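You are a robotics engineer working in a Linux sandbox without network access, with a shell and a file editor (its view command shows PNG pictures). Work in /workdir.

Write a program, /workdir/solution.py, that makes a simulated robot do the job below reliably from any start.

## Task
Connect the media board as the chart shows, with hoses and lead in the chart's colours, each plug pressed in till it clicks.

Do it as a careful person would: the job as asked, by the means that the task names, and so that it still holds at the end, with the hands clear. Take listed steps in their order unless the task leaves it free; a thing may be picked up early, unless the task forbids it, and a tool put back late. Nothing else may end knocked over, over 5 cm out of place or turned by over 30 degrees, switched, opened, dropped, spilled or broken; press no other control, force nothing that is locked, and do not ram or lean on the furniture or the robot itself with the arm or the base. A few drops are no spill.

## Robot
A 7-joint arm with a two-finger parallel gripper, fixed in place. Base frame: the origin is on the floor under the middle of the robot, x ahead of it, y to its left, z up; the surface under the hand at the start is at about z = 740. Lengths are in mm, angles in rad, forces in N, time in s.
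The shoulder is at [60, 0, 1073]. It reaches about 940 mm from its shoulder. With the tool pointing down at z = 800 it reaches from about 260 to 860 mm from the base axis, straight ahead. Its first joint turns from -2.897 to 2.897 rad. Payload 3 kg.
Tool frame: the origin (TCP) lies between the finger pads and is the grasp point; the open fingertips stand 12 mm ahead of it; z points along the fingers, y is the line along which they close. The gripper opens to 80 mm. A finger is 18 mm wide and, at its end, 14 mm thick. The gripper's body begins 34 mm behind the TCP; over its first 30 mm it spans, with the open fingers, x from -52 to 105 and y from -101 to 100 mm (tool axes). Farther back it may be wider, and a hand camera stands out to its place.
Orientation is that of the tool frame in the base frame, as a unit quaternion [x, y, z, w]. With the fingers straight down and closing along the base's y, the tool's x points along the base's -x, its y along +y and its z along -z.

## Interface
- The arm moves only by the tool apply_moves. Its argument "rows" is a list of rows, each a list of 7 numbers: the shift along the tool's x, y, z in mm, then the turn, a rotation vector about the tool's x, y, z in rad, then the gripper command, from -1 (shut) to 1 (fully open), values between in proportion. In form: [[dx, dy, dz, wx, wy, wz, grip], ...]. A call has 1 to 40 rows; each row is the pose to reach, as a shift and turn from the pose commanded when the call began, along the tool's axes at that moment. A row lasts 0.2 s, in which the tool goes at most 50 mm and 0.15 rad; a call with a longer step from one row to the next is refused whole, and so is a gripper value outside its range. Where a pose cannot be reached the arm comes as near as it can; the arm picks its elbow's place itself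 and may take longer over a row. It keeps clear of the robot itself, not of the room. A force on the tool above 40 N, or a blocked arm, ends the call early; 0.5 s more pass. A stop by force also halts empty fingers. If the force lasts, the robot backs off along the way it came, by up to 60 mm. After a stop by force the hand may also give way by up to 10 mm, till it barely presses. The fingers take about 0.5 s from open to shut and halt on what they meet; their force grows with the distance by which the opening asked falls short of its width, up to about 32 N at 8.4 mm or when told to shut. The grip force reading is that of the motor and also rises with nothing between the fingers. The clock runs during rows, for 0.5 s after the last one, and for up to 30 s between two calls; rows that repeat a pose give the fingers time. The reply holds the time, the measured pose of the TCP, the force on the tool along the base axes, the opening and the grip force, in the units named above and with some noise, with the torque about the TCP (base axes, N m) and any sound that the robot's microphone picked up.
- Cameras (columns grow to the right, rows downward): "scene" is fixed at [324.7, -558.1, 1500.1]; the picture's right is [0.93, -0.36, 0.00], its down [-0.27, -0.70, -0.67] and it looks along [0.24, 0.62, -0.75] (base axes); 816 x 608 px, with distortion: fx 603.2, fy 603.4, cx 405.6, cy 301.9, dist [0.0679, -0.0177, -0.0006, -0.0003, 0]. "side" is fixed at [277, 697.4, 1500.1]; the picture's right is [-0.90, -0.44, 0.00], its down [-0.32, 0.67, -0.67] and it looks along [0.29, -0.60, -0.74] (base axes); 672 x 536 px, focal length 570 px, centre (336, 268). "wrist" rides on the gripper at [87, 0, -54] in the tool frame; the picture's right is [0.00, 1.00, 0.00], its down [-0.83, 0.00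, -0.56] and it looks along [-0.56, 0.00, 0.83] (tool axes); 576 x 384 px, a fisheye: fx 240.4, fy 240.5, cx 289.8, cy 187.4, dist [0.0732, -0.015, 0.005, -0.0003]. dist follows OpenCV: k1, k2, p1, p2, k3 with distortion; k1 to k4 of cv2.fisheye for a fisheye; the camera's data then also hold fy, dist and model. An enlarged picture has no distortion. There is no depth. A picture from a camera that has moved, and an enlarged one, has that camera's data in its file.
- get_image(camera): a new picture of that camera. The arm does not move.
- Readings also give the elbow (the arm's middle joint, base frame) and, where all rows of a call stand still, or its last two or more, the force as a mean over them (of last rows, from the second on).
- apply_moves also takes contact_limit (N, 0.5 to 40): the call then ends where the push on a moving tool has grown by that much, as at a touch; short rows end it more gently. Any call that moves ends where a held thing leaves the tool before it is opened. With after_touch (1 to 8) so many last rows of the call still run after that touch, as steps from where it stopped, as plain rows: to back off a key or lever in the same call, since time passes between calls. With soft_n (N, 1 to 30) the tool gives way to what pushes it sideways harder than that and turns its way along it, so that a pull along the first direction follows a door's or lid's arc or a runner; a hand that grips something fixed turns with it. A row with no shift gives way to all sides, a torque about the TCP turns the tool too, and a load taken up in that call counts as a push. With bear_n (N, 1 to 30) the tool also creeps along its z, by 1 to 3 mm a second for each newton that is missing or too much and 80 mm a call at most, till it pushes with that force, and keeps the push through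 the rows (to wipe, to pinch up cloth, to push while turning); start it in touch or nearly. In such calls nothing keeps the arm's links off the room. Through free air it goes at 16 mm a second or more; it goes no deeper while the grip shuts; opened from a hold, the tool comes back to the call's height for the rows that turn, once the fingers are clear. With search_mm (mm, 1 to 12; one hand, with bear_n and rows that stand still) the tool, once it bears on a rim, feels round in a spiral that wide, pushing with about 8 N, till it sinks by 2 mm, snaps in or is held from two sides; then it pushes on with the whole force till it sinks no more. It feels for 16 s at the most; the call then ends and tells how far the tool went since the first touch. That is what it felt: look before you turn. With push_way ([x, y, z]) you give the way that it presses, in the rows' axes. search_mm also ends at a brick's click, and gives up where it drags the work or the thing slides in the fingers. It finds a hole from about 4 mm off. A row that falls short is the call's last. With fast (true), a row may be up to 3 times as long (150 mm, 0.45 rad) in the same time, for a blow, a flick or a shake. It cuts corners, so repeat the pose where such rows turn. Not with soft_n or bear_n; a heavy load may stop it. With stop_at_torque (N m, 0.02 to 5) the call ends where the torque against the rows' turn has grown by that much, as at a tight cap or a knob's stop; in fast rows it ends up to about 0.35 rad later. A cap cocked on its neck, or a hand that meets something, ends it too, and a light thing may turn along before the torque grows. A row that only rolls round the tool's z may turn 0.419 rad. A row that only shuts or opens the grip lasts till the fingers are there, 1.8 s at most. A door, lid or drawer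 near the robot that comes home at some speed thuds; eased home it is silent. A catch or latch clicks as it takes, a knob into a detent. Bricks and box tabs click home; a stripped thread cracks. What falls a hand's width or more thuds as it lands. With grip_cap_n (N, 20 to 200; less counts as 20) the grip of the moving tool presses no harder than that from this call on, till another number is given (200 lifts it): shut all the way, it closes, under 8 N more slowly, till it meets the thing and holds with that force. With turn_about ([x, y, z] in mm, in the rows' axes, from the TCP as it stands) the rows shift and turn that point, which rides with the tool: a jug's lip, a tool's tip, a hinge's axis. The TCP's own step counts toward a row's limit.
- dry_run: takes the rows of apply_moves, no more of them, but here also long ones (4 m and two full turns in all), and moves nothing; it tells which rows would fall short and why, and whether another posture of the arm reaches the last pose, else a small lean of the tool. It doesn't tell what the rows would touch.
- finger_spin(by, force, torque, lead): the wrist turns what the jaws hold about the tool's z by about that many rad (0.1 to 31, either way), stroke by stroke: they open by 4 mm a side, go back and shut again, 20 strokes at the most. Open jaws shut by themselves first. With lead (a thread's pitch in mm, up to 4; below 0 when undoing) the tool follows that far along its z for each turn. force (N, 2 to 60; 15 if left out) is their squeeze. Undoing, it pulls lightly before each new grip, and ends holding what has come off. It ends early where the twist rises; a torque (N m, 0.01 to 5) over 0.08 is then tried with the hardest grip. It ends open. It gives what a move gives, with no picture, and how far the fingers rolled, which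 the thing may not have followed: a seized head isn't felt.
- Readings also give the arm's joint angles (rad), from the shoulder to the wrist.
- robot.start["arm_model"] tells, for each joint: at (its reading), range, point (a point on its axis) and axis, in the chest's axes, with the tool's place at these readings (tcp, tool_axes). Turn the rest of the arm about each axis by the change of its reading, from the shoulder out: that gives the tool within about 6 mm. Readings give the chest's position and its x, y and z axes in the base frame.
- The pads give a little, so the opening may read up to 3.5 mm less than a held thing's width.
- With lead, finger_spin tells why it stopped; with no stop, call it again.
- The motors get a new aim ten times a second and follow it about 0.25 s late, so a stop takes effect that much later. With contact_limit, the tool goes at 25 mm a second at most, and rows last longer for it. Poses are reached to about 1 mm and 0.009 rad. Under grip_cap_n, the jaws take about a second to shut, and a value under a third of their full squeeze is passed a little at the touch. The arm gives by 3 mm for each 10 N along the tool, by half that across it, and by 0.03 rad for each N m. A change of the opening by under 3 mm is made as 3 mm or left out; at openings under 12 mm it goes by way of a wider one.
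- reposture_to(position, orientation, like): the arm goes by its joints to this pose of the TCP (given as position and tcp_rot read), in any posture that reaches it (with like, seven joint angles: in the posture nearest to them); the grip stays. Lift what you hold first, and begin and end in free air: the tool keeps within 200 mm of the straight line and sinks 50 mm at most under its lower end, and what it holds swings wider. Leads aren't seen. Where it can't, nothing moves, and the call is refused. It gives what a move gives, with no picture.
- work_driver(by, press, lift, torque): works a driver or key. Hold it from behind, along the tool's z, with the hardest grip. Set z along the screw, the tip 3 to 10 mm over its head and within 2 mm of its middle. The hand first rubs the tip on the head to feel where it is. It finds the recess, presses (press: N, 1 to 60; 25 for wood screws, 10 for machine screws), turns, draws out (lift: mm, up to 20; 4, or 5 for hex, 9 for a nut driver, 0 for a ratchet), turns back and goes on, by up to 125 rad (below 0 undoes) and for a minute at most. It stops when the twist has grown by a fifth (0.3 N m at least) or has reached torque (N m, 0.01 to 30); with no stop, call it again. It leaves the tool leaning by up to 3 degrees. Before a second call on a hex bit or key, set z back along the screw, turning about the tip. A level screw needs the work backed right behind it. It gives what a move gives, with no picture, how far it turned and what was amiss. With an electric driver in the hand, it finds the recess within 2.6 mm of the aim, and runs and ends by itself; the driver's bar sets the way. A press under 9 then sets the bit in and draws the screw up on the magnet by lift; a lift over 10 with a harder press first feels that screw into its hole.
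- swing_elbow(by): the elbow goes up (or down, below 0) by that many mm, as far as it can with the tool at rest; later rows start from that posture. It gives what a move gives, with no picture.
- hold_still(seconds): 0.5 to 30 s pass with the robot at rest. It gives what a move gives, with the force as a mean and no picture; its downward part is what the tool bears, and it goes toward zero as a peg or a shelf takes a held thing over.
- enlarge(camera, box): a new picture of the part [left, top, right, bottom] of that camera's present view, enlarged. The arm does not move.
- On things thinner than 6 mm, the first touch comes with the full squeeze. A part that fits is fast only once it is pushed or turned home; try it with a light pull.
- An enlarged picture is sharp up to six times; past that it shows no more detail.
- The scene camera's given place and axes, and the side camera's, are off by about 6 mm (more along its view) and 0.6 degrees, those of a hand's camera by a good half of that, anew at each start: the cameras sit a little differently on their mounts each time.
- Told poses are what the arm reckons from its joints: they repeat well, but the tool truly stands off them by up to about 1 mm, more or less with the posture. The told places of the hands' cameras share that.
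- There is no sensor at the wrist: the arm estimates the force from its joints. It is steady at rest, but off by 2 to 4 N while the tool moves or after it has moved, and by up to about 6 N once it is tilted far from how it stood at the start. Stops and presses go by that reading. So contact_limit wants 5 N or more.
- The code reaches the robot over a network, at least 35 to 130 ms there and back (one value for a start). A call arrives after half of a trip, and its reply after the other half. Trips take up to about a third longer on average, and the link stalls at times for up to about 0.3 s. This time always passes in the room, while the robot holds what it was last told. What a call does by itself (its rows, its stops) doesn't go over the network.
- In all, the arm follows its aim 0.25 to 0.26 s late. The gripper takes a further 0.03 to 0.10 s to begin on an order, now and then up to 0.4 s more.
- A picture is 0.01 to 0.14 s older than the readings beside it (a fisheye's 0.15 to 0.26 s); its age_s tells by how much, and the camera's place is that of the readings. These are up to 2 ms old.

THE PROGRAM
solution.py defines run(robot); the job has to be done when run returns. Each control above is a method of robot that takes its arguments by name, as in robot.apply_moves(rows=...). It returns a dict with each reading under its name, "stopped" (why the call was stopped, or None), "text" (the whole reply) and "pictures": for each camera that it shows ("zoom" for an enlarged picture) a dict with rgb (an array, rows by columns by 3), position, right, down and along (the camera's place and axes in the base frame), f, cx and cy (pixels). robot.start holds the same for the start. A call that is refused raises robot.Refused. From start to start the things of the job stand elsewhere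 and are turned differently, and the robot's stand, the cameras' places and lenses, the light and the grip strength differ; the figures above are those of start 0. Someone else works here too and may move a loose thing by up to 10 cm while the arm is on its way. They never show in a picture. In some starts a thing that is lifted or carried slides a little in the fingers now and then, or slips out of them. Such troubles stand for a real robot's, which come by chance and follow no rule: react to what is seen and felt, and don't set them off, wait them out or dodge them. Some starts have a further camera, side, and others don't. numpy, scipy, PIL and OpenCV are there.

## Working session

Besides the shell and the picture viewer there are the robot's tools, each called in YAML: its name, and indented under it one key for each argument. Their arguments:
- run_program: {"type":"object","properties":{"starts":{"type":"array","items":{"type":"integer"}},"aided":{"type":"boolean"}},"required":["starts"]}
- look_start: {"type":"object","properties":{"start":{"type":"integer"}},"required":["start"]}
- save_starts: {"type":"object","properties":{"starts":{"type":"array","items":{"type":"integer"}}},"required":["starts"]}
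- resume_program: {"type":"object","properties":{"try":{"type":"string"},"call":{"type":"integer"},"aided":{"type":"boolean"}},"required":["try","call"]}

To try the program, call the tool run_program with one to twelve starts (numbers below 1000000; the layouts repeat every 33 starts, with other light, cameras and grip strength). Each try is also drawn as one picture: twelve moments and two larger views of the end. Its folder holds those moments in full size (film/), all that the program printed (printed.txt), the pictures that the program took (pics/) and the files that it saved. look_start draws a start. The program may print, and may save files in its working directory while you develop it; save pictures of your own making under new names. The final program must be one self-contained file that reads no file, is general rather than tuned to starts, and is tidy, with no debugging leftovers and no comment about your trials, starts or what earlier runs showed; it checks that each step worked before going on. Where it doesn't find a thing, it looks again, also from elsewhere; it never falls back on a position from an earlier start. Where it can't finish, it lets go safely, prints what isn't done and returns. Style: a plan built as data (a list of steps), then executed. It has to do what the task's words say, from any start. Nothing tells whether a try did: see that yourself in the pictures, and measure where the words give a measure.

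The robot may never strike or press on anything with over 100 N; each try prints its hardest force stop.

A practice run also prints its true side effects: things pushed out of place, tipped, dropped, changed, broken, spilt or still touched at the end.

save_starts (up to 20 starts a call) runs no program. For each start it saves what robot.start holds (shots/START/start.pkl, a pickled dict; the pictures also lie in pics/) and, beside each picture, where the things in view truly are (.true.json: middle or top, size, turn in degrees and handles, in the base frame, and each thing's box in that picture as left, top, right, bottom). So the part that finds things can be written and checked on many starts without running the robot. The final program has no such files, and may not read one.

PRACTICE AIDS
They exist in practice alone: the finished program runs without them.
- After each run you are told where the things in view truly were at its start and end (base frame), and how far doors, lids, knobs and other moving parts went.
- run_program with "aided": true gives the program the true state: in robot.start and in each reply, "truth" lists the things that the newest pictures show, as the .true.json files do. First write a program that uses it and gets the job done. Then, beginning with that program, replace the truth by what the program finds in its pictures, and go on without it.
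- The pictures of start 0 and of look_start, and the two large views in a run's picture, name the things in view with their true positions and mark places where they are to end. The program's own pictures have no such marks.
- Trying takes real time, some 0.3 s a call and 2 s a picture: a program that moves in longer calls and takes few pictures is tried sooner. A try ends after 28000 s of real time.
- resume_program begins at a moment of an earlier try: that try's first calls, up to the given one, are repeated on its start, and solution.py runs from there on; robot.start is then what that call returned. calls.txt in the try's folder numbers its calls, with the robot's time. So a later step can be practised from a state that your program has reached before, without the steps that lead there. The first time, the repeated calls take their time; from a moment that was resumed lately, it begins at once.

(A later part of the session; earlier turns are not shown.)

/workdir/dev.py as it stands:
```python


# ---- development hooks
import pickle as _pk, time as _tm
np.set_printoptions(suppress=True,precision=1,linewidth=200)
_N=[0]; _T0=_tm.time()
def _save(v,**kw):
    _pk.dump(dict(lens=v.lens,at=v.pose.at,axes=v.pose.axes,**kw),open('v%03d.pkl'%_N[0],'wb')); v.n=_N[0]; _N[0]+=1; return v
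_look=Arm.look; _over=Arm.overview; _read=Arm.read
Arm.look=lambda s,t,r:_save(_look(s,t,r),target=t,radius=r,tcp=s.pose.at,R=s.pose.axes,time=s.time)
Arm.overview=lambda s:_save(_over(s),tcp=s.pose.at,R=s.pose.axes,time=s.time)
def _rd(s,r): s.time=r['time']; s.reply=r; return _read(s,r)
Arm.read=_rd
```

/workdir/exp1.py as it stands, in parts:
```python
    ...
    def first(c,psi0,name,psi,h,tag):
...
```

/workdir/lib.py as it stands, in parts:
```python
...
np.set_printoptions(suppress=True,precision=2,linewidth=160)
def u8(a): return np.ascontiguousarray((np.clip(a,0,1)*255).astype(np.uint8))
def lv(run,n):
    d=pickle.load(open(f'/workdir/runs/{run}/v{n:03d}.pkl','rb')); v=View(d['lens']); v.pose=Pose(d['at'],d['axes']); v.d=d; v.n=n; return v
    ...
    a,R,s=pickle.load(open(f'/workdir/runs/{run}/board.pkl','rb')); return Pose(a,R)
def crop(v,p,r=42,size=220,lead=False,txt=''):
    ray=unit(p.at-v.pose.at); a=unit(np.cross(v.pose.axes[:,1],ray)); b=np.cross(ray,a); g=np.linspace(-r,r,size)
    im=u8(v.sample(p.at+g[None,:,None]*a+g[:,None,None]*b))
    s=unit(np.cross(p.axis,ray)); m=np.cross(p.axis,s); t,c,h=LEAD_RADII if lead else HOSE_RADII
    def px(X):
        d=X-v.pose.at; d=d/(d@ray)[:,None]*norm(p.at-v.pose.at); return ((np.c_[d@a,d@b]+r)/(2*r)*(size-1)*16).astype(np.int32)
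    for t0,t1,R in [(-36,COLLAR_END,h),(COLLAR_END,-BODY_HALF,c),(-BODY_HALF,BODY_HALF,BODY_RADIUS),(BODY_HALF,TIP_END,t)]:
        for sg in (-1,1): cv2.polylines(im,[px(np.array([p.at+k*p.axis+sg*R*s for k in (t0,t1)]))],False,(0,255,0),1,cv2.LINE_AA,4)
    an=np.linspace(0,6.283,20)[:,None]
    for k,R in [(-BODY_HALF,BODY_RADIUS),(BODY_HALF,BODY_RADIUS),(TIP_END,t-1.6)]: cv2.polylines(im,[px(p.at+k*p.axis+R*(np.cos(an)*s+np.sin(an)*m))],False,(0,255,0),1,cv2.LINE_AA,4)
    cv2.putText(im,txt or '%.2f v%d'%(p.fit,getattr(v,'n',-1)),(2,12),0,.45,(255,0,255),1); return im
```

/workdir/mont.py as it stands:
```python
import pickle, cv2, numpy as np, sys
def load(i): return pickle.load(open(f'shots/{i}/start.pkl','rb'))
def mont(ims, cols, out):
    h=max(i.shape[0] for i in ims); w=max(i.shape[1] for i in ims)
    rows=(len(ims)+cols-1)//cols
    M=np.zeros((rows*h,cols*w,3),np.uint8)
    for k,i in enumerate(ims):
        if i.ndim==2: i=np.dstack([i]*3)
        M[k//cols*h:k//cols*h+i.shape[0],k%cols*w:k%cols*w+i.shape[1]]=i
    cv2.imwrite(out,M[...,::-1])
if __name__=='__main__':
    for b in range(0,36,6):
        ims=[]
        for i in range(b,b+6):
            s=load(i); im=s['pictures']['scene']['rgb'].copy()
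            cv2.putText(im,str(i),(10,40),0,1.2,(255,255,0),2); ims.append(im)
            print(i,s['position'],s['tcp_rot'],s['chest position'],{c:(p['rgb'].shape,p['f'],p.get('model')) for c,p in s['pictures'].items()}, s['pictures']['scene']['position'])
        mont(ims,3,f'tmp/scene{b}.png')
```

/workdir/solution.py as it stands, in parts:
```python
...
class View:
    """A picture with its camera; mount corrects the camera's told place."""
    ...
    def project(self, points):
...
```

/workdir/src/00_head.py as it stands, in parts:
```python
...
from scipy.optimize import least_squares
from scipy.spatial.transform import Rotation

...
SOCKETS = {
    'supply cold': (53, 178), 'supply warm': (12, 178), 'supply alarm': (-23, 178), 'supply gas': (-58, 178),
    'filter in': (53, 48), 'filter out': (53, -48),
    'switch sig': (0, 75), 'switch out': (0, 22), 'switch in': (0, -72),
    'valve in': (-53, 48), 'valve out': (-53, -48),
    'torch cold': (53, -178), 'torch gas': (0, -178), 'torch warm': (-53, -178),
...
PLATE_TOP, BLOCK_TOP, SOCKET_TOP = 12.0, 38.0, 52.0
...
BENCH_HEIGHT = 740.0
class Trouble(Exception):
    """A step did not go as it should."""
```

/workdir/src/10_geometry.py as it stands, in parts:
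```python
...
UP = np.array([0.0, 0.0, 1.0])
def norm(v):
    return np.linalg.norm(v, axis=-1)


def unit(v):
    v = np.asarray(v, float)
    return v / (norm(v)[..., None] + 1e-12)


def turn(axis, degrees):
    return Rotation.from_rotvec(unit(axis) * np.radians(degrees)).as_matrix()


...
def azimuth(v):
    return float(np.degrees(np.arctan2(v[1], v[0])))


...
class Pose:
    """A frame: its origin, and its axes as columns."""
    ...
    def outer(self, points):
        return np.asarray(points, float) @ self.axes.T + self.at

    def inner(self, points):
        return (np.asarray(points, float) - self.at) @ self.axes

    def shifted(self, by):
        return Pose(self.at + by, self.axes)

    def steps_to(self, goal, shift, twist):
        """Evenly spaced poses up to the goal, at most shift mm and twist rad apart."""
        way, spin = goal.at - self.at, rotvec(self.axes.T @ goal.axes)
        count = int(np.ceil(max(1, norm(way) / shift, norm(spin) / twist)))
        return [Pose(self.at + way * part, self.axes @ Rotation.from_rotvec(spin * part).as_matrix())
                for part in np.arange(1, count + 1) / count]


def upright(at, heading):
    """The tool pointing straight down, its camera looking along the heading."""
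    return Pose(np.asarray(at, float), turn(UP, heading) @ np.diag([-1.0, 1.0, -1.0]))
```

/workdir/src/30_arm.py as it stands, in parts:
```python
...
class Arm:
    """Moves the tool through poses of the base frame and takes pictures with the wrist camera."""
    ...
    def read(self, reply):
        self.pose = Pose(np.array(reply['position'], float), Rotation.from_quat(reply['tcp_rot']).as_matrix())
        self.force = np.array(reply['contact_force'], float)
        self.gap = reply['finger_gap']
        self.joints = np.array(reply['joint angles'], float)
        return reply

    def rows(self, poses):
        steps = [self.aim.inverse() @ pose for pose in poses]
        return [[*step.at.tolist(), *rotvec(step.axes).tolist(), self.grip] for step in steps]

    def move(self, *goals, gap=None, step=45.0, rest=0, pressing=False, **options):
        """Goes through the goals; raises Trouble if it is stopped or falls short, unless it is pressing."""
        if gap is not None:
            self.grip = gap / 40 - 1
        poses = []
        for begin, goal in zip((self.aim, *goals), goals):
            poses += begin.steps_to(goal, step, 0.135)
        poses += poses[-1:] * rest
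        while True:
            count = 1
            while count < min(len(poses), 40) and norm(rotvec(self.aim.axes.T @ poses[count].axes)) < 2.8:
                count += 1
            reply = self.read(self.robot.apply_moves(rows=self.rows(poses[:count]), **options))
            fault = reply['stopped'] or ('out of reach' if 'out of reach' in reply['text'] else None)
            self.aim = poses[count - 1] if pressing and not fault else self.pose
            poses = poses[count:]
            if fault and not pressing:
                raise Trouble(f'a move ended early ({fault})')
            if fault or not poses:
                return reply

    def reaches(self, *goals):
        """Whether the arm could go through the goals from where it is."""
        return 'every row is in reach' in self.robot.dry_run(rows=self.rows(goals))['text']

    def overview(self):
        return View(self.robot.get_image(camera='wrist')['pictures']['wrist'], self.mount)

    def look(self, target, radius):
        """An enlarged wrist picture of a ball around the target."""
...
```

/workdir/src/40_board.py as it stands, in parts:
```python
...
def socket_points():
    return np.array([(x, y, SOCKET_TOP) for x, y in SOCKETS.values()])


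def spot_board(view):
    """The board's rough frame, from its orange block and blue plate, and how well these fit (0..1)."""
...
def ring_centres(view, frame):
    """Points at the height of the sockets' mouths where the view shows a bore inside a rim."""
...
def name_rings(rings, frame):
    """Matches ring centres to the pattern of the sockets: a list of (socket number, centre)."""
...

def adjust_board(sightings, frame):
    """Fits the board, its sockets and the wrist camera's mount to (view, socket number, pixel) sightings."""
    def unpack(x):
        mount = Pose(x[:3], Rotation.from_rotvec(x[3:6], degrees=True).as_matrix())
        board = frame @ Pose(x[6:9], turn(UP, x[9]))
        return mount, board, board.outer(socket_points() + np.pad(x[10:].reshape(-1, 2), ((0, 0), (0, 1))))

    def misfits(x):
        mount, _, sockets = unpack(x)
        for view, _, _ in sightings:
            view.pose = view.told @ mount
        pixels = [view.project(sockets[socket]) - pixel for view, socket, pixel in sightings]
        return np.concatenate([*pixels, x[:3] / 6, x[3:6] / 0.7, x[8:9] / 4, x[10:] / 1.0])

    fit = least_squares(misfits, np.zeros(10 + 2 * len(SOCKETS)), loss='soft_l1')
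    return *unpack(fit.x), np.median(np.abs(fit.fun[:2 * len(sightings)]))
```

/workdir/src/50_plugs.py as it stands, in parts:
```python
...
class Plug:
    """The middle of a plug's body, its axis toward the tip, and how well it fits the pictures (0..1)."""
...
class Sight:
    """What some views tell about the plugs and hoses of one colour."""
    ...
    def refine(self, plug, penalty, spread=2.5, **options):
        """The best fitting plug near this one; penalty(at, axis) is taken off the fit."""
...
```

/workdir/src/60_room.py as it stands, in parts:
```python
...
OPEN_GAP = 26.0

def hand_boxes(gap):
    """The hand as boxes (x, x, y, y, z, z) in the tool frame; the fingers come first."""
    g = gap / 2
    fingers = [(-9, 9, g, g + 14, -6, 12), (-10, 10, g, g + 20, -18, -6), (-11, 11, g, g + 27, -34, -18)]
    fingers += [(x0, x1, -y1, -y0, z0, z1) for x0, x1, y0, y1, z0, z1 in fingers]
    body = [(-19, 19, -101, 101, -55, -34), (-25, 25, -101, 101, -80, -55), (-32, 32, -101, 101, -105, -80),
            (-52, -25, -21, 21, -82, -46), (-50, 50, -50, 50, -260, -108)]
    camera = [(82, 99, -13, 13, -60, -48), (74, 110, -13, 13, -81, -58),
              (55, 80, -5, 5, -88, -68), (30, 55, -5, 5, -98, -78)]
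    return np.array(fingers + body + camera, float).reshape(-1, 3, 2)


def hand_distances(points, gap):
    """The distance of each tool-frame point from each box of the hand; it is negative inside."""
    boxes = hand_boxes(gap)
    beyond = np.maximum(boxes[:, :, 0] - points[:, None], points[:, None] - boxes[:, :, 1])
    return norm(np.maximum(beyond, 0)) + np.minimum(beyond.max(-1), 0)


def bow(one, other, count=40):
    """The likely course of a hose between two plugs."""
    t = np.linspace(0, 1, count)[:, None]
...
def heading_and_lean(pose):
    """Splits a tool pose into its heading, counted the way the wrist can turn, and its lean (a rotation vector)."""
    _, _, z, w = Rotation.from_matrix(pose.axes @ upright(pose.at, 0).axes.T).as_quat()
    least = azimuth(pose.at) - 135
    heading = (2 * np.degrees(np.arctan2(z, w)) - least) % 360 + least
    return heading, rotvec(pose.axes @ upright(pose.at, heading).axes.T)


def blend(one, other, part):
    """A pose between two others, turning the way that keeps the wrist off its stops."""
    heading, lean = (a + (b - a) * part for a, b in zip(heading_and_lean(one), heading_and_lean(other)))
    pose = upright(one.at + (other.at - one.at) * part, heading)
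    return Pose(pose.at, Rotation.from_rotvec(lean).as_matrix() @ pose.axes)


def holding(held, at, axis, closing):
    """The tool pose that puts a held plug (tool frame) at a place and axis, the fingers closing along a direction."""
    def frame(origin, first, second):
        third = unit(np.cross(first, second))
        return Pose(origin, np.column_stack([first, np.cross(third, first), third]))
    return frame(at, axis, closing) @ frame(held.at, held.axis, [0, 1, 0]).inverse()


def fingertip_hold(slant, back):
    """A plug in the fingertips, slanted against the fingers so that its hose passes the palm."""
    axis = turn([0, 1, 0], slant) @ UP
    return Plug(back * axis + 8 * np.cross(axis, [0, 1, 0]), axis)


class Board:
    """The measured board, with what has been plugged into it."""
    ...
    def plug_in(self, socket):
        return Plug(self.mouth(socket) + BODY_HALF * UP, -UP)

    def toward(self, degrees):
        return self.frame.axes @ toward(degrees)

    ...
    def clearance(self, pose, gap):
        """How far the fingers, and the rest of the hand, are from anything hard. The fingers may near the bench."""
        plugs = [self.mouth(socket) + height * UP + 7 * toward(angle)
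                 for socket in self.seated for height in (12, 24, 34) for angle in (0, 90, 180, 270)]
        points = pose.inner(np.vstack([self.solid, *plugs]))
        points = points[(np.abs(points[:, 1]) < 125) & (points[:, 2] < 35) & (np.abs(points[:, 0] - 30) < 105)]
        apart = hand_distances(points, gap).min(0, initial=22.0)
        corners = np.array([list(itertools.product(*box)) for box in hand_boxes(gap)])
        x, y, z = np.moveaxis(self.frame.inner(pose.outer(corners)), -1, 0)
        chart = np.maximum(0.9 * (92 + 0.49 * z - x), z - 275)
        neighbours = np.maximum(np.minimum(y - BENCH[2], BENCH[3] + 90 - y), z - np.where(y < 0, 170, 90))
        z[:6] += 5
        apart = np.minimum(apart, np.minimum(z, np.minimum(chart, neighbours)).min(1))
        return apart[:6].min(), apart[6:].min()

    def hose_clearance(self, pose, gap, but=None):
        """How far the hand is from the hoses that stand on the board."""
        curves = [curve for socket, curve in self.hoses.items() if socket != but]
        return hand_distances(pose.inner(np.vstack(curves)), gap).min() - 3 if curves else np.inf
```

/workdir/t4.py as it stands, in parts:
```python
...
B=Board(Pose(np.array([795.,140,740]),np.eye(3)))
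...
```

```bash
cd /workdir && python3 - <<'EOF'
s=open('src/60_room.py').read()
a=s.index("def hand_boxes"); b=s.index("def bow")
s=s[:a]+'''def hand_boxes(gap):
    """The hand as boxes in the tool frame, the six of the fingers first: their bounds and their axes."""
    g = gap / 2
    fingers = [(-9, 9, g, g + 14, -6, 12), (-10, 10, g, g + 20, -18, -6), (-11, 11, g, g + 27, -34, -18)]
    fingers += [(x0, x1, -y1, -y0, z0, z1) for x0, x1, y0, y1, z0, z1 in fingers]
    body = [(-19, 19, -101, 101, -55, -34), (-25, 25, -101, 101, -80, -55), (-32, 32, -101, 101, -105, -80),
            (-52, -25, -21, 21, -82, -46), (-50, 50, -50, 50, -260, -108)]
    camera = [(26, 54, -13, 13, -117, -91), (-27, 26, -5, 5, -110, -88)]
    axes = [np.eye(3)] * len(fingers + body) + [turn([0, 1, 0], -34)] * len(camera)
    return np.array(fingers + body + camera, float).reshape(-1, 3, 2), np.array(axes)


def hand_distances(points, gap):
    """The distance of each tool-frame point from each box of the hand; it is negative inside."""
    bounds, axes = hand_boxes(gap)
    points = (points @ axes).swapaxes(0, 1)
    beyond = np.maximum(bounds[:, :, 0] - points, points - bounds[:, :, 1])
    return norm(np.maximum(beyond, 0)) + np.minimum(beyond.max(-1), 0)


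'''+s[b:]
s=s.replace("corners = np.array([list(itertools.product(*box)) for box in hand_boxes(gap)])","bounds, axes = hand_boxes(gap)\n        corners = np.array([list(itertools.product(*box)) for box in bounds]) @ axes.transpose(0, 2, 1)")
open('src/60_room.py','w').write(s)
EOF
cat > src/70_job.py <<'EOF'


# ---------------------------------------------------------------- the job

@dataclass
class Step:
    """One plug to press in. Directions are azimuths in the board's frame."""
    colour: str
    socket: str
    heading: float
    tail: float = None
    mate: str = None


PLAN = [
    Step('blue', 'filter in', 52, tail=155), Step('blue', 'supply cold', 25, mate='filter in'),
    Step('red', 'switch out', 64, tail=155), Step('red', 'supply warm', 15, mate='switch out'),
    Step('black', 'supply alarm', 45, tail=140), Step('black', 'switch sig', 5, mate='supply alarm'),
    Step('yellow', 'valve in', 50, tail=135), Step('yellow', 'supply gas', 15, mate='valve in'),
    Step('blue', 'torch cold', 64, tail=155), Step('blue', 'filter out', 35, mate='torch cold'),
    Step('red', 'switch in', 42, tail=138), Step('yellow', 'torch gas', 55, tail=145),
    Step('red', 'torch warm', 40, mate='switch in'), Step('yellow', 'valve out', 15, mate='torch gas'),
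]
LOOKING_HEIGHT = 245.0


def shortfall(value, wanted):
    return max(0.0, wanted - value)


class Job:
    def __init__(self, robot):
        self.robot = robot
        self.arm = Arm(robot)
        self.board = None

    def find_board(self):
        arm = self.arm
        fit, frame = max((spot_board(View(picture)) for picture in self.robot.start['pictures'].values()),
                         key=lambda found: found[0])
        stations = [(600, 100), (550, 350), (550, -200)]
        if frame:
            stations.insert(0, frame.at[:2] - 110 * unit(frame.at[:2]))
        for x, y in stations:
            arm.move(upright([x, y, BENCH_HEIGHT + 350], 0), rest=2)
            fit, frame = spot_board(arm.overview())
            if fit > 0.5 and self.measure_board(frame):
                return
        raise Trouble('the board was not found')

    def measure_board(self, frame):
        sightings = []
        for place, heading, lean, target in (((-70, -190, 200), 70, 0, -115), ((-70, -115, 170), 0, 22, -115),
                                             ((-50, -20, 200), -50, 0, -115), ((-50, 20, 200), 60, 0, 115),
                                             ((-130, 115, 190), 0, -12, 115), ((-90, 190, 200), -50, 0, 115)):
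            pose = upright(place, heading)
            pose = frame @ Pose(pose.at, turn([0, 1, 0], lean) @ pose.axes)
            if not self.arm.reaches(pose):
                pose = frame @ upright(place, heading)
            self.arm.move(pose, rest=2)
            view = self.arm.look(frame.outer([0, target, SOCKET_TOP]), 115)
            sightings += [(view, socket, view.project(ring)) for socket, ring in name_rings(ring_centres(view, frame), frame)]
        if len(sightings) < 24:
            return False
        mount, frame, misfit = adjust_board(sightings, frame)
        if misfit > 1.0:
            return False
        self.arm.mount, self.board = mount, Board(frame)
        return True

    def route(self, begin, goal, gap):
        """A way for the empty hand between two poses, as low as is clear."""
        board = self.board
        count = int(max(3, norm(goal.at - begin.at) / 35, abs(heading_and_lean(goal)[0] - heading_and_lean(begin)[0]) / 18))
        direct = [blend(begin, goal, part) for part in np.linspace(0, 1, count + 1)]
        for height in (0, 120, 170, 220, 270):
            way = [pose.shifted(UP * shortfall(pose.at[2], board.frame.at[2] + height)) for pose in direct]
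            if all(min(board.clearance(pose, gap)) > 15 and board.hose_clearance(pose, gap) > 22 for pose in way[1:-1]):
                break
        return way + [goal]

    def travel(self, goal, **options):
        self.arm.move(*self.route(self.arm.aim, goal, OPEN_GAP), **options)

    def views_of(self, target, radius, stations=((-85, 100), (-85, -100))):
        """Wrist pictures of a place from stations given along and across the line from the robot to it."""
        heading = azimuth(target)
        places = [target + turn(UP, heading) @ [*station, 0] for station in stations]
        views = []
        for place in sorted(places, key=lambda place: norm(place - self.arm.pose.at)):
            place = np.clip(norm(place[:2]), 380, 770) * unit(place[:2])
            self.travel(upright([*place, self.board.frame.at[2] + LOOKING_HEIGHT], heading), gap=80, rest=2)
            views.append(self.arm.look(target, radius))
        return views

    def seat_pose(self, step, held, heading):
        return holding(held, self.board.plug_in(step.socket).at, -UP, self.board.toward(heading + 90))

    def headings(self, step, held):
        """The headings with which the held plug can be pressed home, best first."""
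        rated = []
        for heading in step.heading + np.arange(-39, 40, 3):
            pose = self.seat_pose(step, held, heading)
            room = min(self.board.clearance(pose, 22))
            if room > 1.5:
                rated.append((abs(heading - step.heading) + 4 * shortfall(room, 6)
                              + shortfall(self.board.hose_clearance(pose, 22, step.mate), 3), heading))
        return [heading for _, heading in sorted(rated)]

    def grasps(self, plug, clutter=None):
        """Ways to take a plug: (cost, tool pose, plug in the tool frame)."""
        level = unit(np.cross(plug.axis, UP))
        found = []
        for (slant, back), roll in itertools.product(((44, 8), (50, 8)), range(-60, 61, 6)):
            held = fingertip_hold(slant, back)
            pose = holding(held, plug.at, plug.axis, turn(plug.axis, roll) @ level)
            fingers, hand = self.board.clearance(pose, OPEN_GAP)
            if fingers < 1.5 or hand < 3 or min(self.board.clearance(self.above(pose, 30), OPEN_GAP)) < 2:
                continue
            cost = (abs(roll) / 4 + (slant - 44) + 3 * shortfall(fingers, 5) + 2 * shortfall(hand, 9)
                    + shortfall(self.board.hose_clearance(pose, OPEN_GAP), 0))
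            found.append((cost, pose, held))
        return sorted(found, key=lambda grasp: grasp[0])

    @staticmethod
    def above(pose, distance):
        """The pose drawn back as steeply as the plane between the fingers allows."""
        closing = pose.axes[:, 1]
        return pose.shifted(distance * unit(UP - closing[2] * closing))

    def first_way(self, step, grasp, held, heading):
        """Lifts a hose off the bench by one plug, sets its tail down again and brings the plug over the socket."""
        board = self.board
        bench = board.frame.at[2]

        def hanging(place, height, trail):
            return holding(held, np.array([*place[:2], bench + height]), unit(-trail - UP), np.cross(UP, trail))
        lying = -unit(grasp.axes @ held.axis * [1, 1, 0])
        tail = board.toward(step.tail)
        mouth = board.mouth(step.socket)
        lifted = hanging(grasp.at + 120 * lying, 250, lying)
        arrived = hanging(mouth + 120 * tail, 250, tail)
        way = [self.above(grasp, 25), blend(grasp, lifted, 0.5).shifted(25 * UP - 25 * lying)]
        way += [blend(lifted, arrived, part) for part in np.linspace(0, 1, 7)]
        landed = hanging(mouth + 105 * tail, 170, tail)
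        over = self.seat_pose(step, held, heading).shifted(40 * UP)
        return way + [blend(landed, over, part) for part in np.linspace(0, 1, 5)]

    def second_way(self, step, grasp, held, heading):
        """Swings the free plug round its seated mate and brings it over the socket."""
        board = self.board
        over = self.seat_pose(step, held, heading).shifted(40 * UP)
        lifted = self.above(grasp, 40)
        pivot = board.frame.inner(board.mouth(step.mate))
        ends = board.frame.inner([lifted.at, over.at]) - pivot
        way = [lifted]
        for part in np.linspace(0, 1, 7):
            angle = np.interp(part, [0, 1], [azimuth(end) % 360 for end in ends])
            place = pivot + np.interp(part, [0, 1], norm(ends[:, :2])) * toward(angle)
            way.append(Pose(board.frame.outer([*place[:2], 135 if part else 100]), blend(lifted, over, part).axes))
        return way + [over]

    def way(self, step, grasp, held, heading):
        return (self.second_way if step.mate else self.first_way)(step, grasp, held, heading)

    def find_first(self, step):
        board = self.board
        zones = sorted((260, -30, -330), key=lambda y: abs(y - (300 if SOCKETS[step.socket][1] > 0 else -300)))
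        for y in zones:
            views = self.views_of(board.frame.outer([-180, y, 0]), 165)
            plugs = Sight(views, step.colour).plugs(board.frame, (-300, y - 170, 5), (-30, y + 170, 17), board.unlikely)
            self.note('plugs', views, plugs, step)
            options = [(grasp[0], plug) for plug in plugs if plug.fit > 0.58 for grasp in self.grasps(plug)[:1]]
            if options:
                return min(options, key=lambda option: option[0])[1], views
        raise Trouble('no plug')

    def find_second(self, step):
        board = self.board
        middle = board.frame.inner(board.hoses[step.mate][-1]) * [1, 1, 0]
        views = self.views_of(board.frame.outer(middle + 25 * UP), 110)
        plugs = Sight(views, step.colour).plugs(board.frame, middle + (-90, -90, 5), middle + (90, 90, 65), board.unlikely)
        self.note('plugs', views, plugs, step)
        for plug in plugs:
            out = plug.at - board.mouth(step.mate)
            if plug.fit > 0.5 and norm(out) < 250 and unit(out) @ plug.axis > 0.3 and plug.axis[2] < -0.2:
                board.hoses[step.mate] = bow(board.plug_in(step.mate), plug)
                return plug, views
        raise Trouble('no plug')

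    def take(self, step, plug, views):
        arm = self.arm
        for _, grasp, held in self.grasps(plug)[:8]:
            headings = self.headings(step, held)
            hover = self.above(grasp, 70)
            if headings and arm.reaches(*self.route(arm.aim, hover, OPEN_GAP)[::2], grasp, *self.way(step, grasp, held, headings[0])):
                break
            self.note('unreachable')
        else:
            raise Trouble('the plug cannot be taken')
        self.travel(hover, gap=OPEN_GAP, rest=2)
        views = [*views, arm.look(plug.at, 55)]
        seen = Sight(views, step.colour).refine(plug, self.board.unlikely)
        self.note('plugs', views, [seen], step)
        grasp = holding(held, seen.at, seen.axis, grasp.axes[:, 1])
        arm.move(self.above(grasp, 22))
        arm.move(grasp, step=6, contact_limit=10, pressing=True)
        self.note('down', grasp)
        arm.move(arm.aim, gap=0)
        if not 11 < arm.gap < 17:
            raise Trouble('the plug is not in the fingers')
        return grasp, held, headings[0]

    def plug_in_hand(self, step, held):
        """Measures where the plug sits in the fingers."""
        arm = self.arm
        view = arm.look(arm.pose.outer(held.at + 6 * held.axis), 28)
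        view.pose = arm.eye @ arm.mount

        def penalty(at, axis):
            return (0.05 * np.maximum(0, np.abs(at[:, 1]) - 0.7) + 0.5 * np.maximum(0, np.abs(axis[:, 1]) - 0.02)
                    + 0.002 * norm(at - held.at) + 0.03 * norm(axis - held.axis))
        seen = Sight([view], step.colour).refine(held, penalty, parts=(0.5, 0.5, 0, 0), front=0)
        self.note('held', view, seen, held, step)
        return seen

    def press(self, step, held, heading):
        arm = self.arm
        rim = self.seat_pose(step, held, heading).shifted((TIP_END - BODY_HALF) * UP)
        arm.move(rim.shifted(7 * UP))
        arm.move(rim.shifted(3 * UP))
        for depth in (8, 17, 21, 24):
            reply = arm.move(rim.shifted(-depth * UP), step=3, rest=1, pressing=True)
            self.note('press', rim, depth, reply)
            if 'snap' in reply['text']:
                arm.move(arm.pose, pressing=True)
                return
            if arm.pose.at[2] > rim.at[2] - 2 and arm.force[2] > 9:
                break
        arm.move(rim.shifted(UP), pressing=True)
        reply = arm.move(arm.aim, rest=1, pressing=True, bear_n=25, search_mm=5, push_way=(-UP @ arm.aim.axes).tolist())
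        self.note('press', rim, 0, reply)
        arm.aim = arm.pose
        if 'snap' not in reply['text']:
            raise Trouble('no click')

    def connect(self, step):
        arm, board = self.arm, self.board
        grasp, held, heading = self.take(step, *(self.find_second(step) if step.mate else self.find_first(step)))
        arm.move(*self.way(step, grasp, held, heading), step=30, rest=2)
        self.plug_in_hand(step, held)
        self.press(step, held, heading)
        board.seated[step.socket] = step.colour
        if step.mate:
            board.hoses[step.mate] = bow(board.plug_in(step.mate), board.plug_in(step.socket))
        else:
            tail = board.toward(step.tail)
            resting = Plug(board.mouth(step.socket) + 195 * tail - 32 * UP, unit(tail - UP))
            board.hoses[step.socket] = bow(board.plug_in(step.socket), resting)
        arm.move(arm.aim, gap=22, pressing=True)
        back = arm.aim.shifted(-70 * arm.aim.axes[:, 2])
        arm.move(back, back.shifted(50 * UP - 40 * board.toward(heading)))
        self.note('done', step)

    def note(self, *what):
        pass


def run(robot):
    job = Job(robot)
    job.find_board()
    job.note('board')
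    for step in PLAN:
        job.connect(step)
EOF
python3 - <<'EOF'
s=open('/workdir/src/40_board.py').read()
a=s.index("def adjust_board")
s=s[:a]+'''def adjust_board(sightings, frame):
    """Fits the wrist camera's mount and the board's frame to (view, socket number, pixel) sightings."""
    def unpack(x):
        return Pose(x[:3], Rotation.from_rotvec(x[3:6], degrees=True).as_matrix()), frame @ Pose(x[6:9], turn(UP, x[9]))

    def misfits(x):
        mount, board = unpack(x)
        sockets = board.outer(socket_points())
        for view, _, _ in sightings:
            view.pose = view.told @ mount
        pixels = [view.project(sockets[socket]) - pixel for view, socket, pixel in sightings]
        return np.concatenate([*pixels, x[:3] / 6, x[3:6] / 0.7, np.full(4, x[8] / 0.7)])

    fit = least_squares(misfits, np.zeros(10), loss='soft_l1')
    return *unpack(fit.x), np.median(np.abs(fit.fun[:2 * len(sightings)]))
'''
open('/workdir/src/40_board.py','w').write(s)
s=open('/workdir/src/30_arm.py').read()
s=s.replace('''        poses = []
        for begin, goal in zip((self.aim, *goals), goals):
            poses += begin.steps_to(goal, step, 0.135)
''','''        poses = paced([self.aim, *goals], step, 0.135)
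''')
open('/workdir/src/30_arm.py','w').write(s)
s=open('/workdir/src/10_geometry.py').read()
a=s.index("\n    def steps_to"); b=s.index("def upright")
s=s[:a]+'''

def paced(way, shift, twist):
    """Poses along a way of poses, after its first, at most shift mm and twist rad apart."""
    places = np.array([pose.at for pose in way])
    turns = Rotation.from_matrix([pose.axes for pose in way])
    spans = np.maximum(norm(np.diff(places, axis=0)) / shift, (turns[:-1].inv() * turns[1:]).magnitude() / twist)
    times = np.concatenate([[0], np.cumsum(spans + 1e-6)])
    ticks = np.linspace(0, times[-1], int(np.ceil(times[-1])) + 1)[1:]
    places = np.column_stack([np.interp(ticks, times, column) for column in places.T])
    return [Pose(at, axes) for at, axes in zip(places, Slerp(times, turns)(ticks).as_matrix())]


'''+s[b:]
open('/workdir/src/10_geometry.py','w').write(s)
EOF
sed -i 's/import Rotation$/import Rotation, Slerp/' src/00_head.py
python3 - <<'EOF'
s=open('/workdir/lib.py').read()
crop=s[s.index("def crop"):]
open('/workdir/dev.py','a').write('''def u8(a): return np.ascontiguousarray((np.clip(a,0,1)*255).astype(np.uint8))
'''+crop+'''
_CR=[]
def _extra(r): return [l for l in r['text'].split(chr(10)) if not l.startswith(('time','posit','tcp_rot','contact_f','wrist_t','finger_g','grip_f','joint','elbow','chest','mean f'))]
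def _reaches(s,*g):
    s.dry=s.robot.dry_run(rows=s.rows(g))['text']; s.dryn=len(g); return 'every row is in reach' in s.dry
Arm.reaches=_reaches
def _sheet():
    n=(len(_CR)+8)//9*9; ims=_CR+[_CR[0]*0]*(n-len(_CR)); cv2.imwrite('crops.png',np.vstack([np.hstack(ims[i:i+9]) for i in range(0,n,9)])[...,::-1])
def _log(*a): print(*a,file=open('log.txt','a'))
SIDE=True
def _note(job,kind,*a):
    arm=job.arm; B=job.board; t='%5.1f'%arm.time
    if kind=='board':
        _pk.dump((B.frame.at,B.frame.axes,(arm.mount.at,arm.mount.axes)),open('board.pkl','wb')); _log(t,'board',B.frame.at,arm.mount.at)
    elif kind=='plugs':
        V,P,st=a; _log(t,' plugs',st.colour,[v.n for v in V],' | '.join('%.2f %s %d %d'%(p.fit,B.frame.inner(p.at),azimuth(p.axis),np.degrees(np.arcsin(p.axis[2]))) for p in P[:4]))
        if P: _CR.append(crop(V[-1],P[0],size=200,lead=st.colour=='black')); _sheet()
    elif kind=='held':
        v,s,h,st=a; n=np.cross(h.axis,[0,1,0]); d=s.tip-h.tip
        _log(t,' held v%d fit %.2f tip along %.1f n %.1f y %.1f pitch %.1f gap %.1f'%(v.n,s.fit,d@h.axis,d@n,d[1],np.degrees(s.axis@n),arm.gap),arm.joints); _CR.append(crop(v,s,r=30,size=200,lead=st.colour=='black')); _sheet()
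    elif kind=='down': _log(t,' down err',arm.pose.at-a[0].at,arm.force,_extra(arm.reply),arm.joints)
    elif kind=='press': _log(t,' press',a[1],arm.pose.at-a[0].at,arm.force,arm.gap,_extra(a[2]))
    elif kind=='unreachable': _log(t,' unreachable',arm.dryn,arm.dry[:300])
    elif kind=='done':
        _log(t,'DONE',a[0].socket,'wall %d'%(_tm.time()-_T0))
        if SIDE:
            v=View(job.robot.start['pictures']['side']); c=v.project(B.frame.outer([-60,SOCKETS[a[0].socket][1]*.8,70])); h=260*v.lens['f']/norm(B.frame.at-v.pose.at); H,W=v.rgb.shape[:2]
            p=job.robot.enlarge(camera='side',box=[int(max(0,c[0]-h)),int(max(0,c[1]-h*.75)),int(min(W,c[0]+h)),int(min(H,c[1]+h*.75))])['pictures']['zoom']; cv2.imwrite('s%02d.png'%len(B.seated),p['rgb'][...,::-1])
    else: _log(t,kind,*a)
Job.note=_note
''')
EOF
cat src/*.py dev.py > solution.py; python3 t4.py | head -30
```

```text
                     -20       -10         0        10        20        30        40        50        60        70        80        90
     filter in    6/99      0/99    -10/99      0/99      0/99      0/99      0/99      0/99     -3/99     -8/99    -10/99    -19/99  
                   soooo     ooooo     ooooo     ooooo     ooooo     ooooo     ooooo     ooooo     ooooo     ooooo     ooooo     ooooo
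   supply cold    0/99     -3/99    -10/99     -3/99      6/99      6/99      7/99      0/99    -10/99     -7/99    -10/99    -19/99  
                   ooooo     ooooo     ooooo     ooooo     ooooo     ooooo     ooooo     ooooo     ooooo     ooooo     ooooo     ooo-o
    switch out    6/37      7/41      8/46      7/49      6/51      6/52      2/50      0/46      0/42      6/38      0/35      0/33  
                   osooo     osooo     ooooo     ooooo     ooooo     ooooo     ooooo     ooooo     ooooo     ooooo     ooooo     ooooo
   supply warm    6/32      7/34      8/37      7/34      6/32      6/23      7/8       5/-3      3/-7      0/0      -6/-2     -4/-12 
                   soooo     soooo     ooooo     ooooo     ooooo     ooooo     ooooo     ooooo     ooooo     ooooo     ooooo     ooooo
  supply alarm    6/27      7/29      8/32      7/29      6/26      6/15      7/1       7/0       2/3      -3/-1     -6/-11     0/-27 
                   soooo     ooooo     ooooo     ooooo     ooooo     ooooo     ooooo     ooooo     ooooo     ooooo     ooooo     ooooo
    switch sig    1/-5      0/9       8/11      7/6       4/-1      0/-6     -4/-11    -1/-13    -2/-10    -6/-11    -1/-12    -1/-13 
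                   ooooo     ooooo     osooo     ooooo     ooooo     ooooo     ooooo     ooooo     ooooo     ooooo     ooooo     ooooo
      valve in    6/27      7/37      8/46      7/41      6/37      6/34      7/32      7/28      6/20      5/11      0/1       0/-5  
                   ossoo     osoos     sooos     ooooo     ooooo     ooooo     ooooo     ooooo     ooooo     ooooo     ooooo     ooooo
    supply gas    6/27      7/29      8/32      7/29      6/27      6/20      7/10      4/1       4/-9      5/-14     1/-13    -8/-5  
                   soooo     oosoo     ooooo     osooo     ooooo     ooooo     ooooo     ooooo     ooooo     ooooo     ooooo     ooooo
    torch cold    6/71      0/84    -10/96      0/99      0/99      0/99      0/99      2/99      6/99      0/99    -10/99    -19/99  
                   osooo     ooooo     ooooo     ooooo     ooooo     ooooo     ooooo     ooooo     ooooo     ooooo     oo-oo     oo-oo
    filter out    0/-14     0/-15   -10/-13     0/-13     6/-6      6/5       7/20      5/35      1/50      0/61    -10/63    -19/67  
                   ooooo     osooo     ooooo     ooooo     ooooo     ooooo     ooooo     ooooo     ooooo     ooooo     ooooo     oo-oo
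     switch in    2/-12     7/0       8/15      7/23      6/29      6/16      6/7       0/0     -10/-10    -8/-15     0/-10   -10/-2  
                   osoos     oooos     ooooo     ooooo     ooooo     ooooo     ooooo     ooooo     ooooo     ooooo     ooooo     ooooo
     torch gas    0/-4      7/1       8/14      7/32      6/43      6/39      5/35      6/31      6/28      6/25      7/21      8/15  
                   oooos     ooooo     ooooo     ooooo     ooooo     ooooo     ooooo     ooooo     ooooo     ooooo     ooooo     ooooo
    torch warm    6/-7      7/-12     8/-6      7/2       6/12      6/24      7/30      7/31      6/28      6/25      7/21      8/15  
                   soooo     osooo     osooo     ooooo     ooooo     ooooo     ooooo     ooooo     ooooo     ooooo     ooooo     ooooo
     valve out    2/-10     7/0       8/15      7/21      6/10      6/0       7/-7      7/-8      6/2       6/-8      0/-26   -11/-37 
                   oooss     soooo     soooo     ooooo     ooooo     ooooo     ooooo     ooooo     ooooo     ooooo     ooooo     ooooo
{'filter in': np.float64(923.0), 'switch out': np.float64(916.0), 'supply alarm': np.float64(931.0), 'valve in': np.float64(923.0), 'torch cold': np.float64(923.0), 'switch in': np.float64(931.0), 'torch gas': np.float64(923.0)}
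```

run_program:
  starts: [0,5,12]

```text
start 0: the program crashed; ended at 28 s after 24 calls; force stops 0; side effects: none; picture: runs/011_start0/film.png
truly, at the start (base frame, mm): blue hose middle [487.0, -148.0, 744.0]; blue hose plug middle [492.0, 1.0, 747.0], turned 177.0 degrees; blue hose plug middle [482.0, -298.0, 747.0], turned 176.0 degrees; blue hose middle [633.0, 284.0, 744.0]; blue hose plug middle [637.0, 433.0, 747.0], turned 177.0 degrees; blue hose plug middle [629.0, 134.0, 747.0], turned 177.0 degrees; red hose middle [484.0, 300.0, 744.0]; red hose plug middle [497.0, 449.0, 747.0], turned 177.0 degrees; red hose plug middle [472.0, 151.0, 747.0], turned 176.0 degrees; red hose middle [576.0, -144.0, 744.0]; red hose plug middle [581.0, 6.0, 747.0], turned -180.0 degrees; red hose plug middle [571.0, -293.0, 747.0], turned 179.0 degrees; yellow hose middle [547.0, 308.0, 744.0]; yellow hose plug middle [567.0, 456.0, 747.0], turned 173.0 degrees; yellow hose plug middle [527.0, 160.0, 747.0], turned 172.0 degrees; yellow hose middle [534.0, -55.0, 744.0]
truly, at the end (base frame, mm): blue hose middle [487.0, -148.0, 744.0]; blue hose plug middle [492.0, 1.0, 747.0], turned 177.0 degrees; blue hose plug middle [482.0, -298.0, 747.0], turned 176.0 degrees; blue hose middle [633.0, 284.0, 744.0]; blue hose plug middle [637.0, 433.0, 747.0], turned 177.0 degrees; blue hose plug middle [629.0, 134.0, 747.0], turned 177.0 degrees; red hose middle [484.0, 300.0, 744.0]; red hose plug middle [497.0, 449.0, 747.0], turned 177.0 degrees; red hose plug middle [472.0, 151.0, 747.0], turned 176.0 degrees; red hose middle [576.0, -144.0, 744.0]; red hose plug middle [581.0, 6.0, 747.0], turned -180.0 degrees; red hose plug middle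 [571.0, -293.0, 747.0], turned 179.0 degrees; yellow hose middle [547.0, 308.0, 744.0]; yellow hose plug middle [567.0, 456.0, 747.0], turned 173.0 degrees; yellow hose plug middle [527.0, 160.0, 747.0], turned 172.0 degrees; yellow hose middle [534.0, -55.0, 744.0]
Traceback (most recent call last):
  File "solution.py", line 871, in run
    job.connect(step)
    ~~~~~~~~~~~^^^^^^
  File "solution.py", line 846, in connect
    grasp, held, heading = self.take(step, *(self.find_second(step) if step.mate else self.find_first(step)))
                           ~~~~~~~~~^^^^^^^^^^^^^^^^^^^^^^^^^^^^^^^^^^^^^^^^^^^^^^^^^^^^^^^^^^^^^^^^^^^^^^^^^
  File "solution.py", line 797, in take
    raise Trouble('the plug cannot be taken')
<run_path>.Trouble: the plug cannot be taken

start 5: the program crashed; ended at 29 s after 24 calls; force stops 0; side effects: none; picture: runs/011_start5/film.png
truly, at the start (base frame, mm): blue hose middle [458.0, -178.0, 744.0]; blue hose plug middle [458.0, -29.0, 747.0], turned 179.0 degrees; blue hose plug middle [459.0, -328.0, 747.0], turned 178.0 degrees; blue hose middle [578.0, 221.0, 744.0]; blue hose plug middle [612.0, 367.0, 747.0], turned 166.0 degrees; blue hose plug middle [544.0, 75.0, 747.0], turned 165.0 degrees; red hose middle [447.0, 224.0, 744.0]; red hose plug middle [443.0, 373.0, 747.0], turned -177.0 degrees; red hose plug middle [450.0, 74.0, 747.0], turned -178.0 degrees; red hose middle [534.0, -188.0, 744.0]; red hose plug middle [533.0, -39.0, 747.0], turned -177.0 degrees; red hose plug middle [536.0, -338.0, 747.0], turned -178.0 degrees; yellow hose middle [489.0, 258.0, 744.0]; yellow hose plug middle [496.0, 408.0, 747.0], turned 178.0 degrees; yellow hose plug middle [482.0, 109.0, 747.0],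 turned 177.0 degrees; yellow hose middle [496.0, -159.0, 744.0]
truly, at the end (base frame, mm): blue hose middle [458.0, -178.0, 744.0]; blue hose plug middle [458.0, -29.0, 747.0], turned 179.0 degrees; blue hose plug middle [459.0, -328.0, 747.0], turned 178.0 degrees; blue hose middle [578.0, 221.0, 744.0]; blue hose plug middle [612.0, 367.0, 747.0], turned 166.0 degrees; blue hose plug middle [544.0, 75.0, 747.0], turned 165.0 degrees; red hose middle [447.0, 224.0, 744.0]; red hose plug middle [443.0, 373.0, 747.0], turned -177.0 degrees; red hose plug middle [450.0, 74.0, 747.0], turned -178.0 degrees; red hose middle [534.0, -188.0, 744.0]; red hose plug middle [533.0, -39.0, 747.0], turned -177.0 degrees; red hose plug middle [536.0, -338.0, 747.0], turned -178.0 degrees; yellow hose middle [489.0, 258.0, 744.0]; yellow hose plug middle [496.0, 408.0, 747.0], turned 178.0 degrees; yellow hose plug middle [482.0, 109.0, 747.0], turned 177.0 degrees; yellow hose middle [496.0, -159.0, 744.0]
Traceback (most recent call last):
  File "solution.py", line 871, in run
    job.connect(step)
    ~~~~~~~~~~~^^^^^^
  File "solution.py", line 846, in connect
    grasp, held, heading = self.take(step, *(self.find_second(step) if step.mate else self.find_first(step)))
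                           ~~~~~~~~~^^^^^^^^^^^^^^^^^^^^^^^^^^^^^^^^^^^^^^^^^^^^^^^^^^^^^^^^^^^^^^^^^^^^^^^^^
  File "solution.py", line 797, in take
    raise Trouble('the plug cannot be taken')
<run_path>.Trouble: the plug cannot be taken

start 12: the program crashed; ended at 30 s after 24 calls; force stops 0; side effects: none; picture: runs/011_start12/film.png
truly, at the start (base frame, mm): blue hose middle [452.0, -32.0, 744.0]; blue hose plug middle [442.0, 117.0, 747.0], turned -177.0 degrees; blue hose plug middle [462.0, -181.0, 747.0], turned -178.0 degrees; blue hose middle [547.0, 408.0, 744.0]; blue hose plug middle [532.0, 557.0, 747.0], turned -175.0 degrees; blue hose plug middle [561.0, 259.0, 747.0], turned -176.0 degrees; red hose middle [435.0, 446.0, 744.0]; red hose plug middle [423.0, 595.0, 747.0], turned -173.0 degrees; red hose plug middle [448.0, 297.0, 747.0], turned -174.0 degrees; red hose middle [527.0, 43.0, 744.0]; red hose plug middle [521.0, 192.0, 747.0], turned -176.0 degrees; red hose plug middle [532.0, -107.0, 747.0], turned -177.0 degrees; yellow hose middle [496.0, 461.0, 744.0]; yellow hose plug middle [487.0, 610.0, 747.0], turned -176.0 degrees; yellow hose plug middle [506.0, 312.0, 747.0], turned -176.0 degrees; yellow hose middle [490.0, 40.0, 744.0]
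truly, at the end (base frame, mm): blue hose middle [452.0, -32.0, 744.0]; blue hose plug middle [442.0, 117.0, 747.0], turned -177.0 degrees; blue hose plug middle [462.0, -181.0, 747.0], turned -178.0 degrees; blue hose middle [547.0, 408.0, 744.0]; blue hose plug middle [532.0, 557.0, 747.0], turned -175.0 degrees; blue hose plug middle [561.0, 259.0, 747.0], turned -176.0 degrees; red hose middle [435.0, 446.0, 744.0]; red hose plug middle [423.0, 595.0, 747.0], turned -173.0 degrees; red hose plug middle [448.0, 297.0, 747.0], turned -174.0 degrees; red hose middle [527.0, 43.0, 744.0]; red hose plug middle [521.0, 192.0, 747.0], turned -176.0 degrees; red hose plug middle [532.0, -107.0, 747.0], turned -177.0 degrees; yellow hose middle [496.0, 461.0, 744.0]; yellow hose plug middle [487.0, 610.0, 747.0], turned -176.0 degrees; yellow hose plug middle [506.0, 312.0, 747.0], turned -176.0 degrees; yellow hose middle [490.0, 40.0, 744.0]
Traceback (most recent call last):
  File "solution.py", line 871, in run
    job.connect(step)
    ~~~~~~~~~~~^^^^^^
  File "solution.py", line 846, in connect
    grasp, held, heading = self.take(step, *(self.find_second(step) if step.mate else self.find_first(step)))
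                           ~~~~~~~~~^^^^^^^^^^^^^^^^^^^^^^^^^^^^^^^^^^^^^^^^^^^^^^^^^^^^^^^^^^^^^^^^^^^^^^^^^
  File "solution.py", line 797, in take
    raise Trouble('the plug cannot be taken')
<run_path>.Trouble: the plug cannot be taken
```

```bash
cd /workdir; tail -n 100 runs/011_*/log.txt | cut -c1-400
```

```text
==> runs/011_start0/log.txt <==
 22.4 board [745.   90.6 739.9] [ 1.2 -0.9  5.3]
 28.3  plugs blue [7, 8] 0.69 [-107.9  341.9    6.5] 87 0
 28.3  unreachable 1 every row is in reach
 28.3  unreachable 1 every row is in reach
 28.3  unreachable 1 every row is in reach
 28.3  unreachable 1 every row is in reach
 28.3  unreachable 1 every row is in reach

==> runs/011_start12/log.txt <==
 23.1 board [694.6 239.2 740.1] [2.5 2.4 4.6]
 29.6  plugs blue [7, 8] 0.68 [-163.8  314.8    7.1] 94 -1
 29.6  unreachable 1 every row is in reach
 29.6  unreachable 1 every row is in reach
 29.6  unreachable 1 every row is in reach
 29.6  unreachable 1 every row is in reach
 29.6  unreachable 1 every row is in reach

==> runs/011_start5/log.txt <==
 22.8 board [695.5  40.6 740.2] [ 1.  -0.3  1.6]
 28.9  plugs blue [7, 8] 0.68 [-84.1 325.1   7.2] 76 -1
 28.9  unreachable 1 every row is in reach
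```

```bash
cd /workdir && cat > t5.py <<'EOF'
from lib import *
B=Board(Pose(np.array([795.,140,740]),np.eye(3)))
for al,back in ((44,8),(42,9),(40,9)):
  held=fingertip_hold(al,back)
  for h in range(46,62,2):
    P=holding(held,B.plug_in('filter in').at,-UP,toward(h+90)); d=hand_distances(P.inner(B.solid),22); i,j=np.unravel_index(d.argmin(),d.shape)
    print(al,h,d.min().round(1),B.frame.inner(B.solid[i]),j,P.inner(B.solid[i]),B.clearance(P,22))
EOF
python3 t5.py
```

```text
44 46 0.8 [-19.  -37.5  38. ] 11 [ 98.08  -7.6  -47.45] (np.float64(6.535533145085386), np.float64(0.7798195159388044))
44 48 0.8 [-19.  -37.5  38. ] 11 [ 98.23  -3.7  -47.59] (np.float64(6.377542937905496), np.float64(0.8208468617357667))
44 50 0.8 [ -9.5 -45.   38. ] 11 [ 98.01 -11.9  -47.38] (np.float64(6.238846562153884), np.float64(0.7584884445790223))
44 52 0.8 [-19.  -37.5  38. ] 11 [ 98.22   4.1  -47.58] (np.float64(6.120929905983039), np.float64(0.8179900346538531))
44 54 0.8 [-19.  -37.5  38. ] 11 [ 98.06   7.99 -47.43] (np.float64(6.025160498646754), np.float64(0.7741093423786936))
44 56 0.6 [ -6.86 -65.14  52.  ] 11 [ 99.69 -13.64 -68.47] (np.float64(5.952726433887473), np.float64(0.6423733916027778))
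44 58 -3.8 [ -6.86 -65.14  52.  ] 11 [ 99.98  -9.19 -68.74] (np.float64(5.904576093695259), np.float64(-3.807627016741117))
44 60 -3.9 [ -6.86 -65.14  52.  ] 11 [100.15  -4.73 -68.91] (np.float64(5.881365077697121), np.float64(-3.86610600822155))
42 46 -0.8 [-46.14 -41.14  52.  ] 11 [106.94   9.39 -68.03] (np.float64(7.273973864922869), np.float64(-0.8012675286680491))
42 48 1.0 [-46.14 -41.14  52.  ] 11 [106.63  14.03 -67.76] (np.float64(7.1504102504617), np.float64(1.0291545145687433))
42 50 1.6 [-43.3 -48.   52. ] 11 [108.76  12.06 -69.67] (np.float64(7.0458897942698), np.float64(1.5748197113457536))
42 52 3.9 [-43.3 -48.   52. ] 11 [108.38  16.78 -69.33] (np.float64(6.961400168296572), np.float64(3.9348519250841285))
42 54 5.0 [-19.  -37.5  38. ] 11 [100.33   7.99 -43.24] (np.float64(6.897782002726407), np.float64(4.997208145433312))
42 56 0.6 [ -6.86 -65.14  52.  ] 11 [102.69 -13.64 -64.2 ] (np.float64(6.855694710631248), np.float64(0.6423733916027814))
42 58 -3.8 [ -6.86 -65.14  52.  ] 11 [102.98  -9.19 -64.47] (np.float64(6.835587594588401), np.float64(-3.807627016741133))
42 60 -4.6 [ -6.86 -65.14  52.  ] 11 [103.16  -4.73 -64.63] (np.float64(6.8376790910380265), np.float64(-4.614329542879318))
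40 46 0.6 [-46.14 -41.14  52.  ] 11 [109.25   9.39 -64.26] (np.float64(7.255674411852414), np.float64(0.6389284210528743))
40 48 1.2 [-46.14 -41.14  52.  ] 11 [108.93  14.03 -63.99] (np.float64(7.1499022330493505), np.float64(1.1558905430687574))
40 50 1.3 [-43.3 -48.   52. ] 11 [111.12  12.06 -65.83] (np.float64(7.064288856819574), np.float64(1.3139168666319918))
40 52 4.0 [-43.3 -48.   52. ] 11 [110.74  16.78 -65.51] (np.float64(6.999679931082482), np.float64(3.9602999041712383))
40 54 5.1 [ -6.86 -65.14  52.  ] 11 [104.44 -18.08 -60.22] (np.float64(6.956740275222763), np.float64(5.075752669415607))
40 56 0.6 [ -6.86 -65.14  52.  ] 11 [104.87 -13.64 -60.58] (np.float64(6.935924995673175), np.float64(0.6423733916027743))
40 58 -0.8 [ -6.86 -65.14  52.  ] 11 [105.17  -9.19 -60.84] (np.float64(6.937458635885754), np.float64(-0.8281288422059419))
40 60 -2.4 [  0.  -62.3  52. ] 11 [100.84  -9.25 -57.21] (np.float64(6.961324563004726), np.float64(-2.3846158562502353))
```

```bash
cd /workdir && python3 - <<'EOF'
s=open('src/70_job.py').read()
a=s.index("    def seat_pose"); b=s.index("    def grasps")
s=s[:a]+'''    def seats(self, step, held):
        """Tool poses with which the held plug can be pressed home: (cost, pose), best first."""
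        board = self.board
        rated = []
        for off, lean in itertools.product(sorted(range(-36, 37, 3), key=abs), (0, 2.5, 5)):
            if len(rated) > 4 and abs(off) > min(cost for cost, _ in rated) + 10:
                break
            closing = board.toward(step.heading + off + 90)
            axis = turn(closing, lean) @ -UP
            pose = holding(held, board.plug_in(step.socket).at - 18 * (UP + axis), axis, closing)
            fingers, hand = board.clearance(pose, 22)
            if min(fingers, hand) > 1.5:
                rated.append((abs(off) + 0.4 * lean ** 2 + 3 * shortfall(hand, 7)
                              + shortfall(board.hose_clearance(pose, 22, step.mate), 3), pose))
        return sorted(rated, key=lambda seat: seat[0])

'''+s[b:]
s=s.replace("itertools.product(((44, 8), (50, 8)), range(-60, 61, 6))","itertools.product(((40, 8), (43, 8.5), (47, 8.5)), range(-60, 61, 6))").replace("(slant - 44)","(slant - 40)")
s=s.replace("self.seat_pose(step, held, heading).shifted(40 * UP)","seat.shifted(40 * UP)").replace("grasp, held, heading)","grasp, held, seat)")
s=s.replace("headings = self.headings(step, held)","seats = self.seats(step, held)").replace("if headings and","if seats and").replace("headings[0]","seats[0][1]")
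s=s.replace("def press(self, step, held, heading):","def press(self, held, seat):").replace("rim = self.seat_pose(step, held, heading).shifted((TIP_END - BODY_HALF) * UP)","rim = seat.shifted((TIP_END - BODY_HALF) * UP)")
s=s.replace("grasp, held, heading = self","grasp, held, seat = self").replace("self.press(step, held, heading)","self.press(held, seat)").replace("'filter in', 52","'filter in', 53")
open('src/70_job.py','w').write(s)
s=open('dev.py').read()
s+='''
_run=run
def run(robot):
    import traceback
    try: _run(robot)
    except Exception: _log(traceback.format_exc()[-700:])
'''
open('dev.py','w').write(s)
EOF
cat src/*.py dev.py > solution.py
```

```text
(no output)
```

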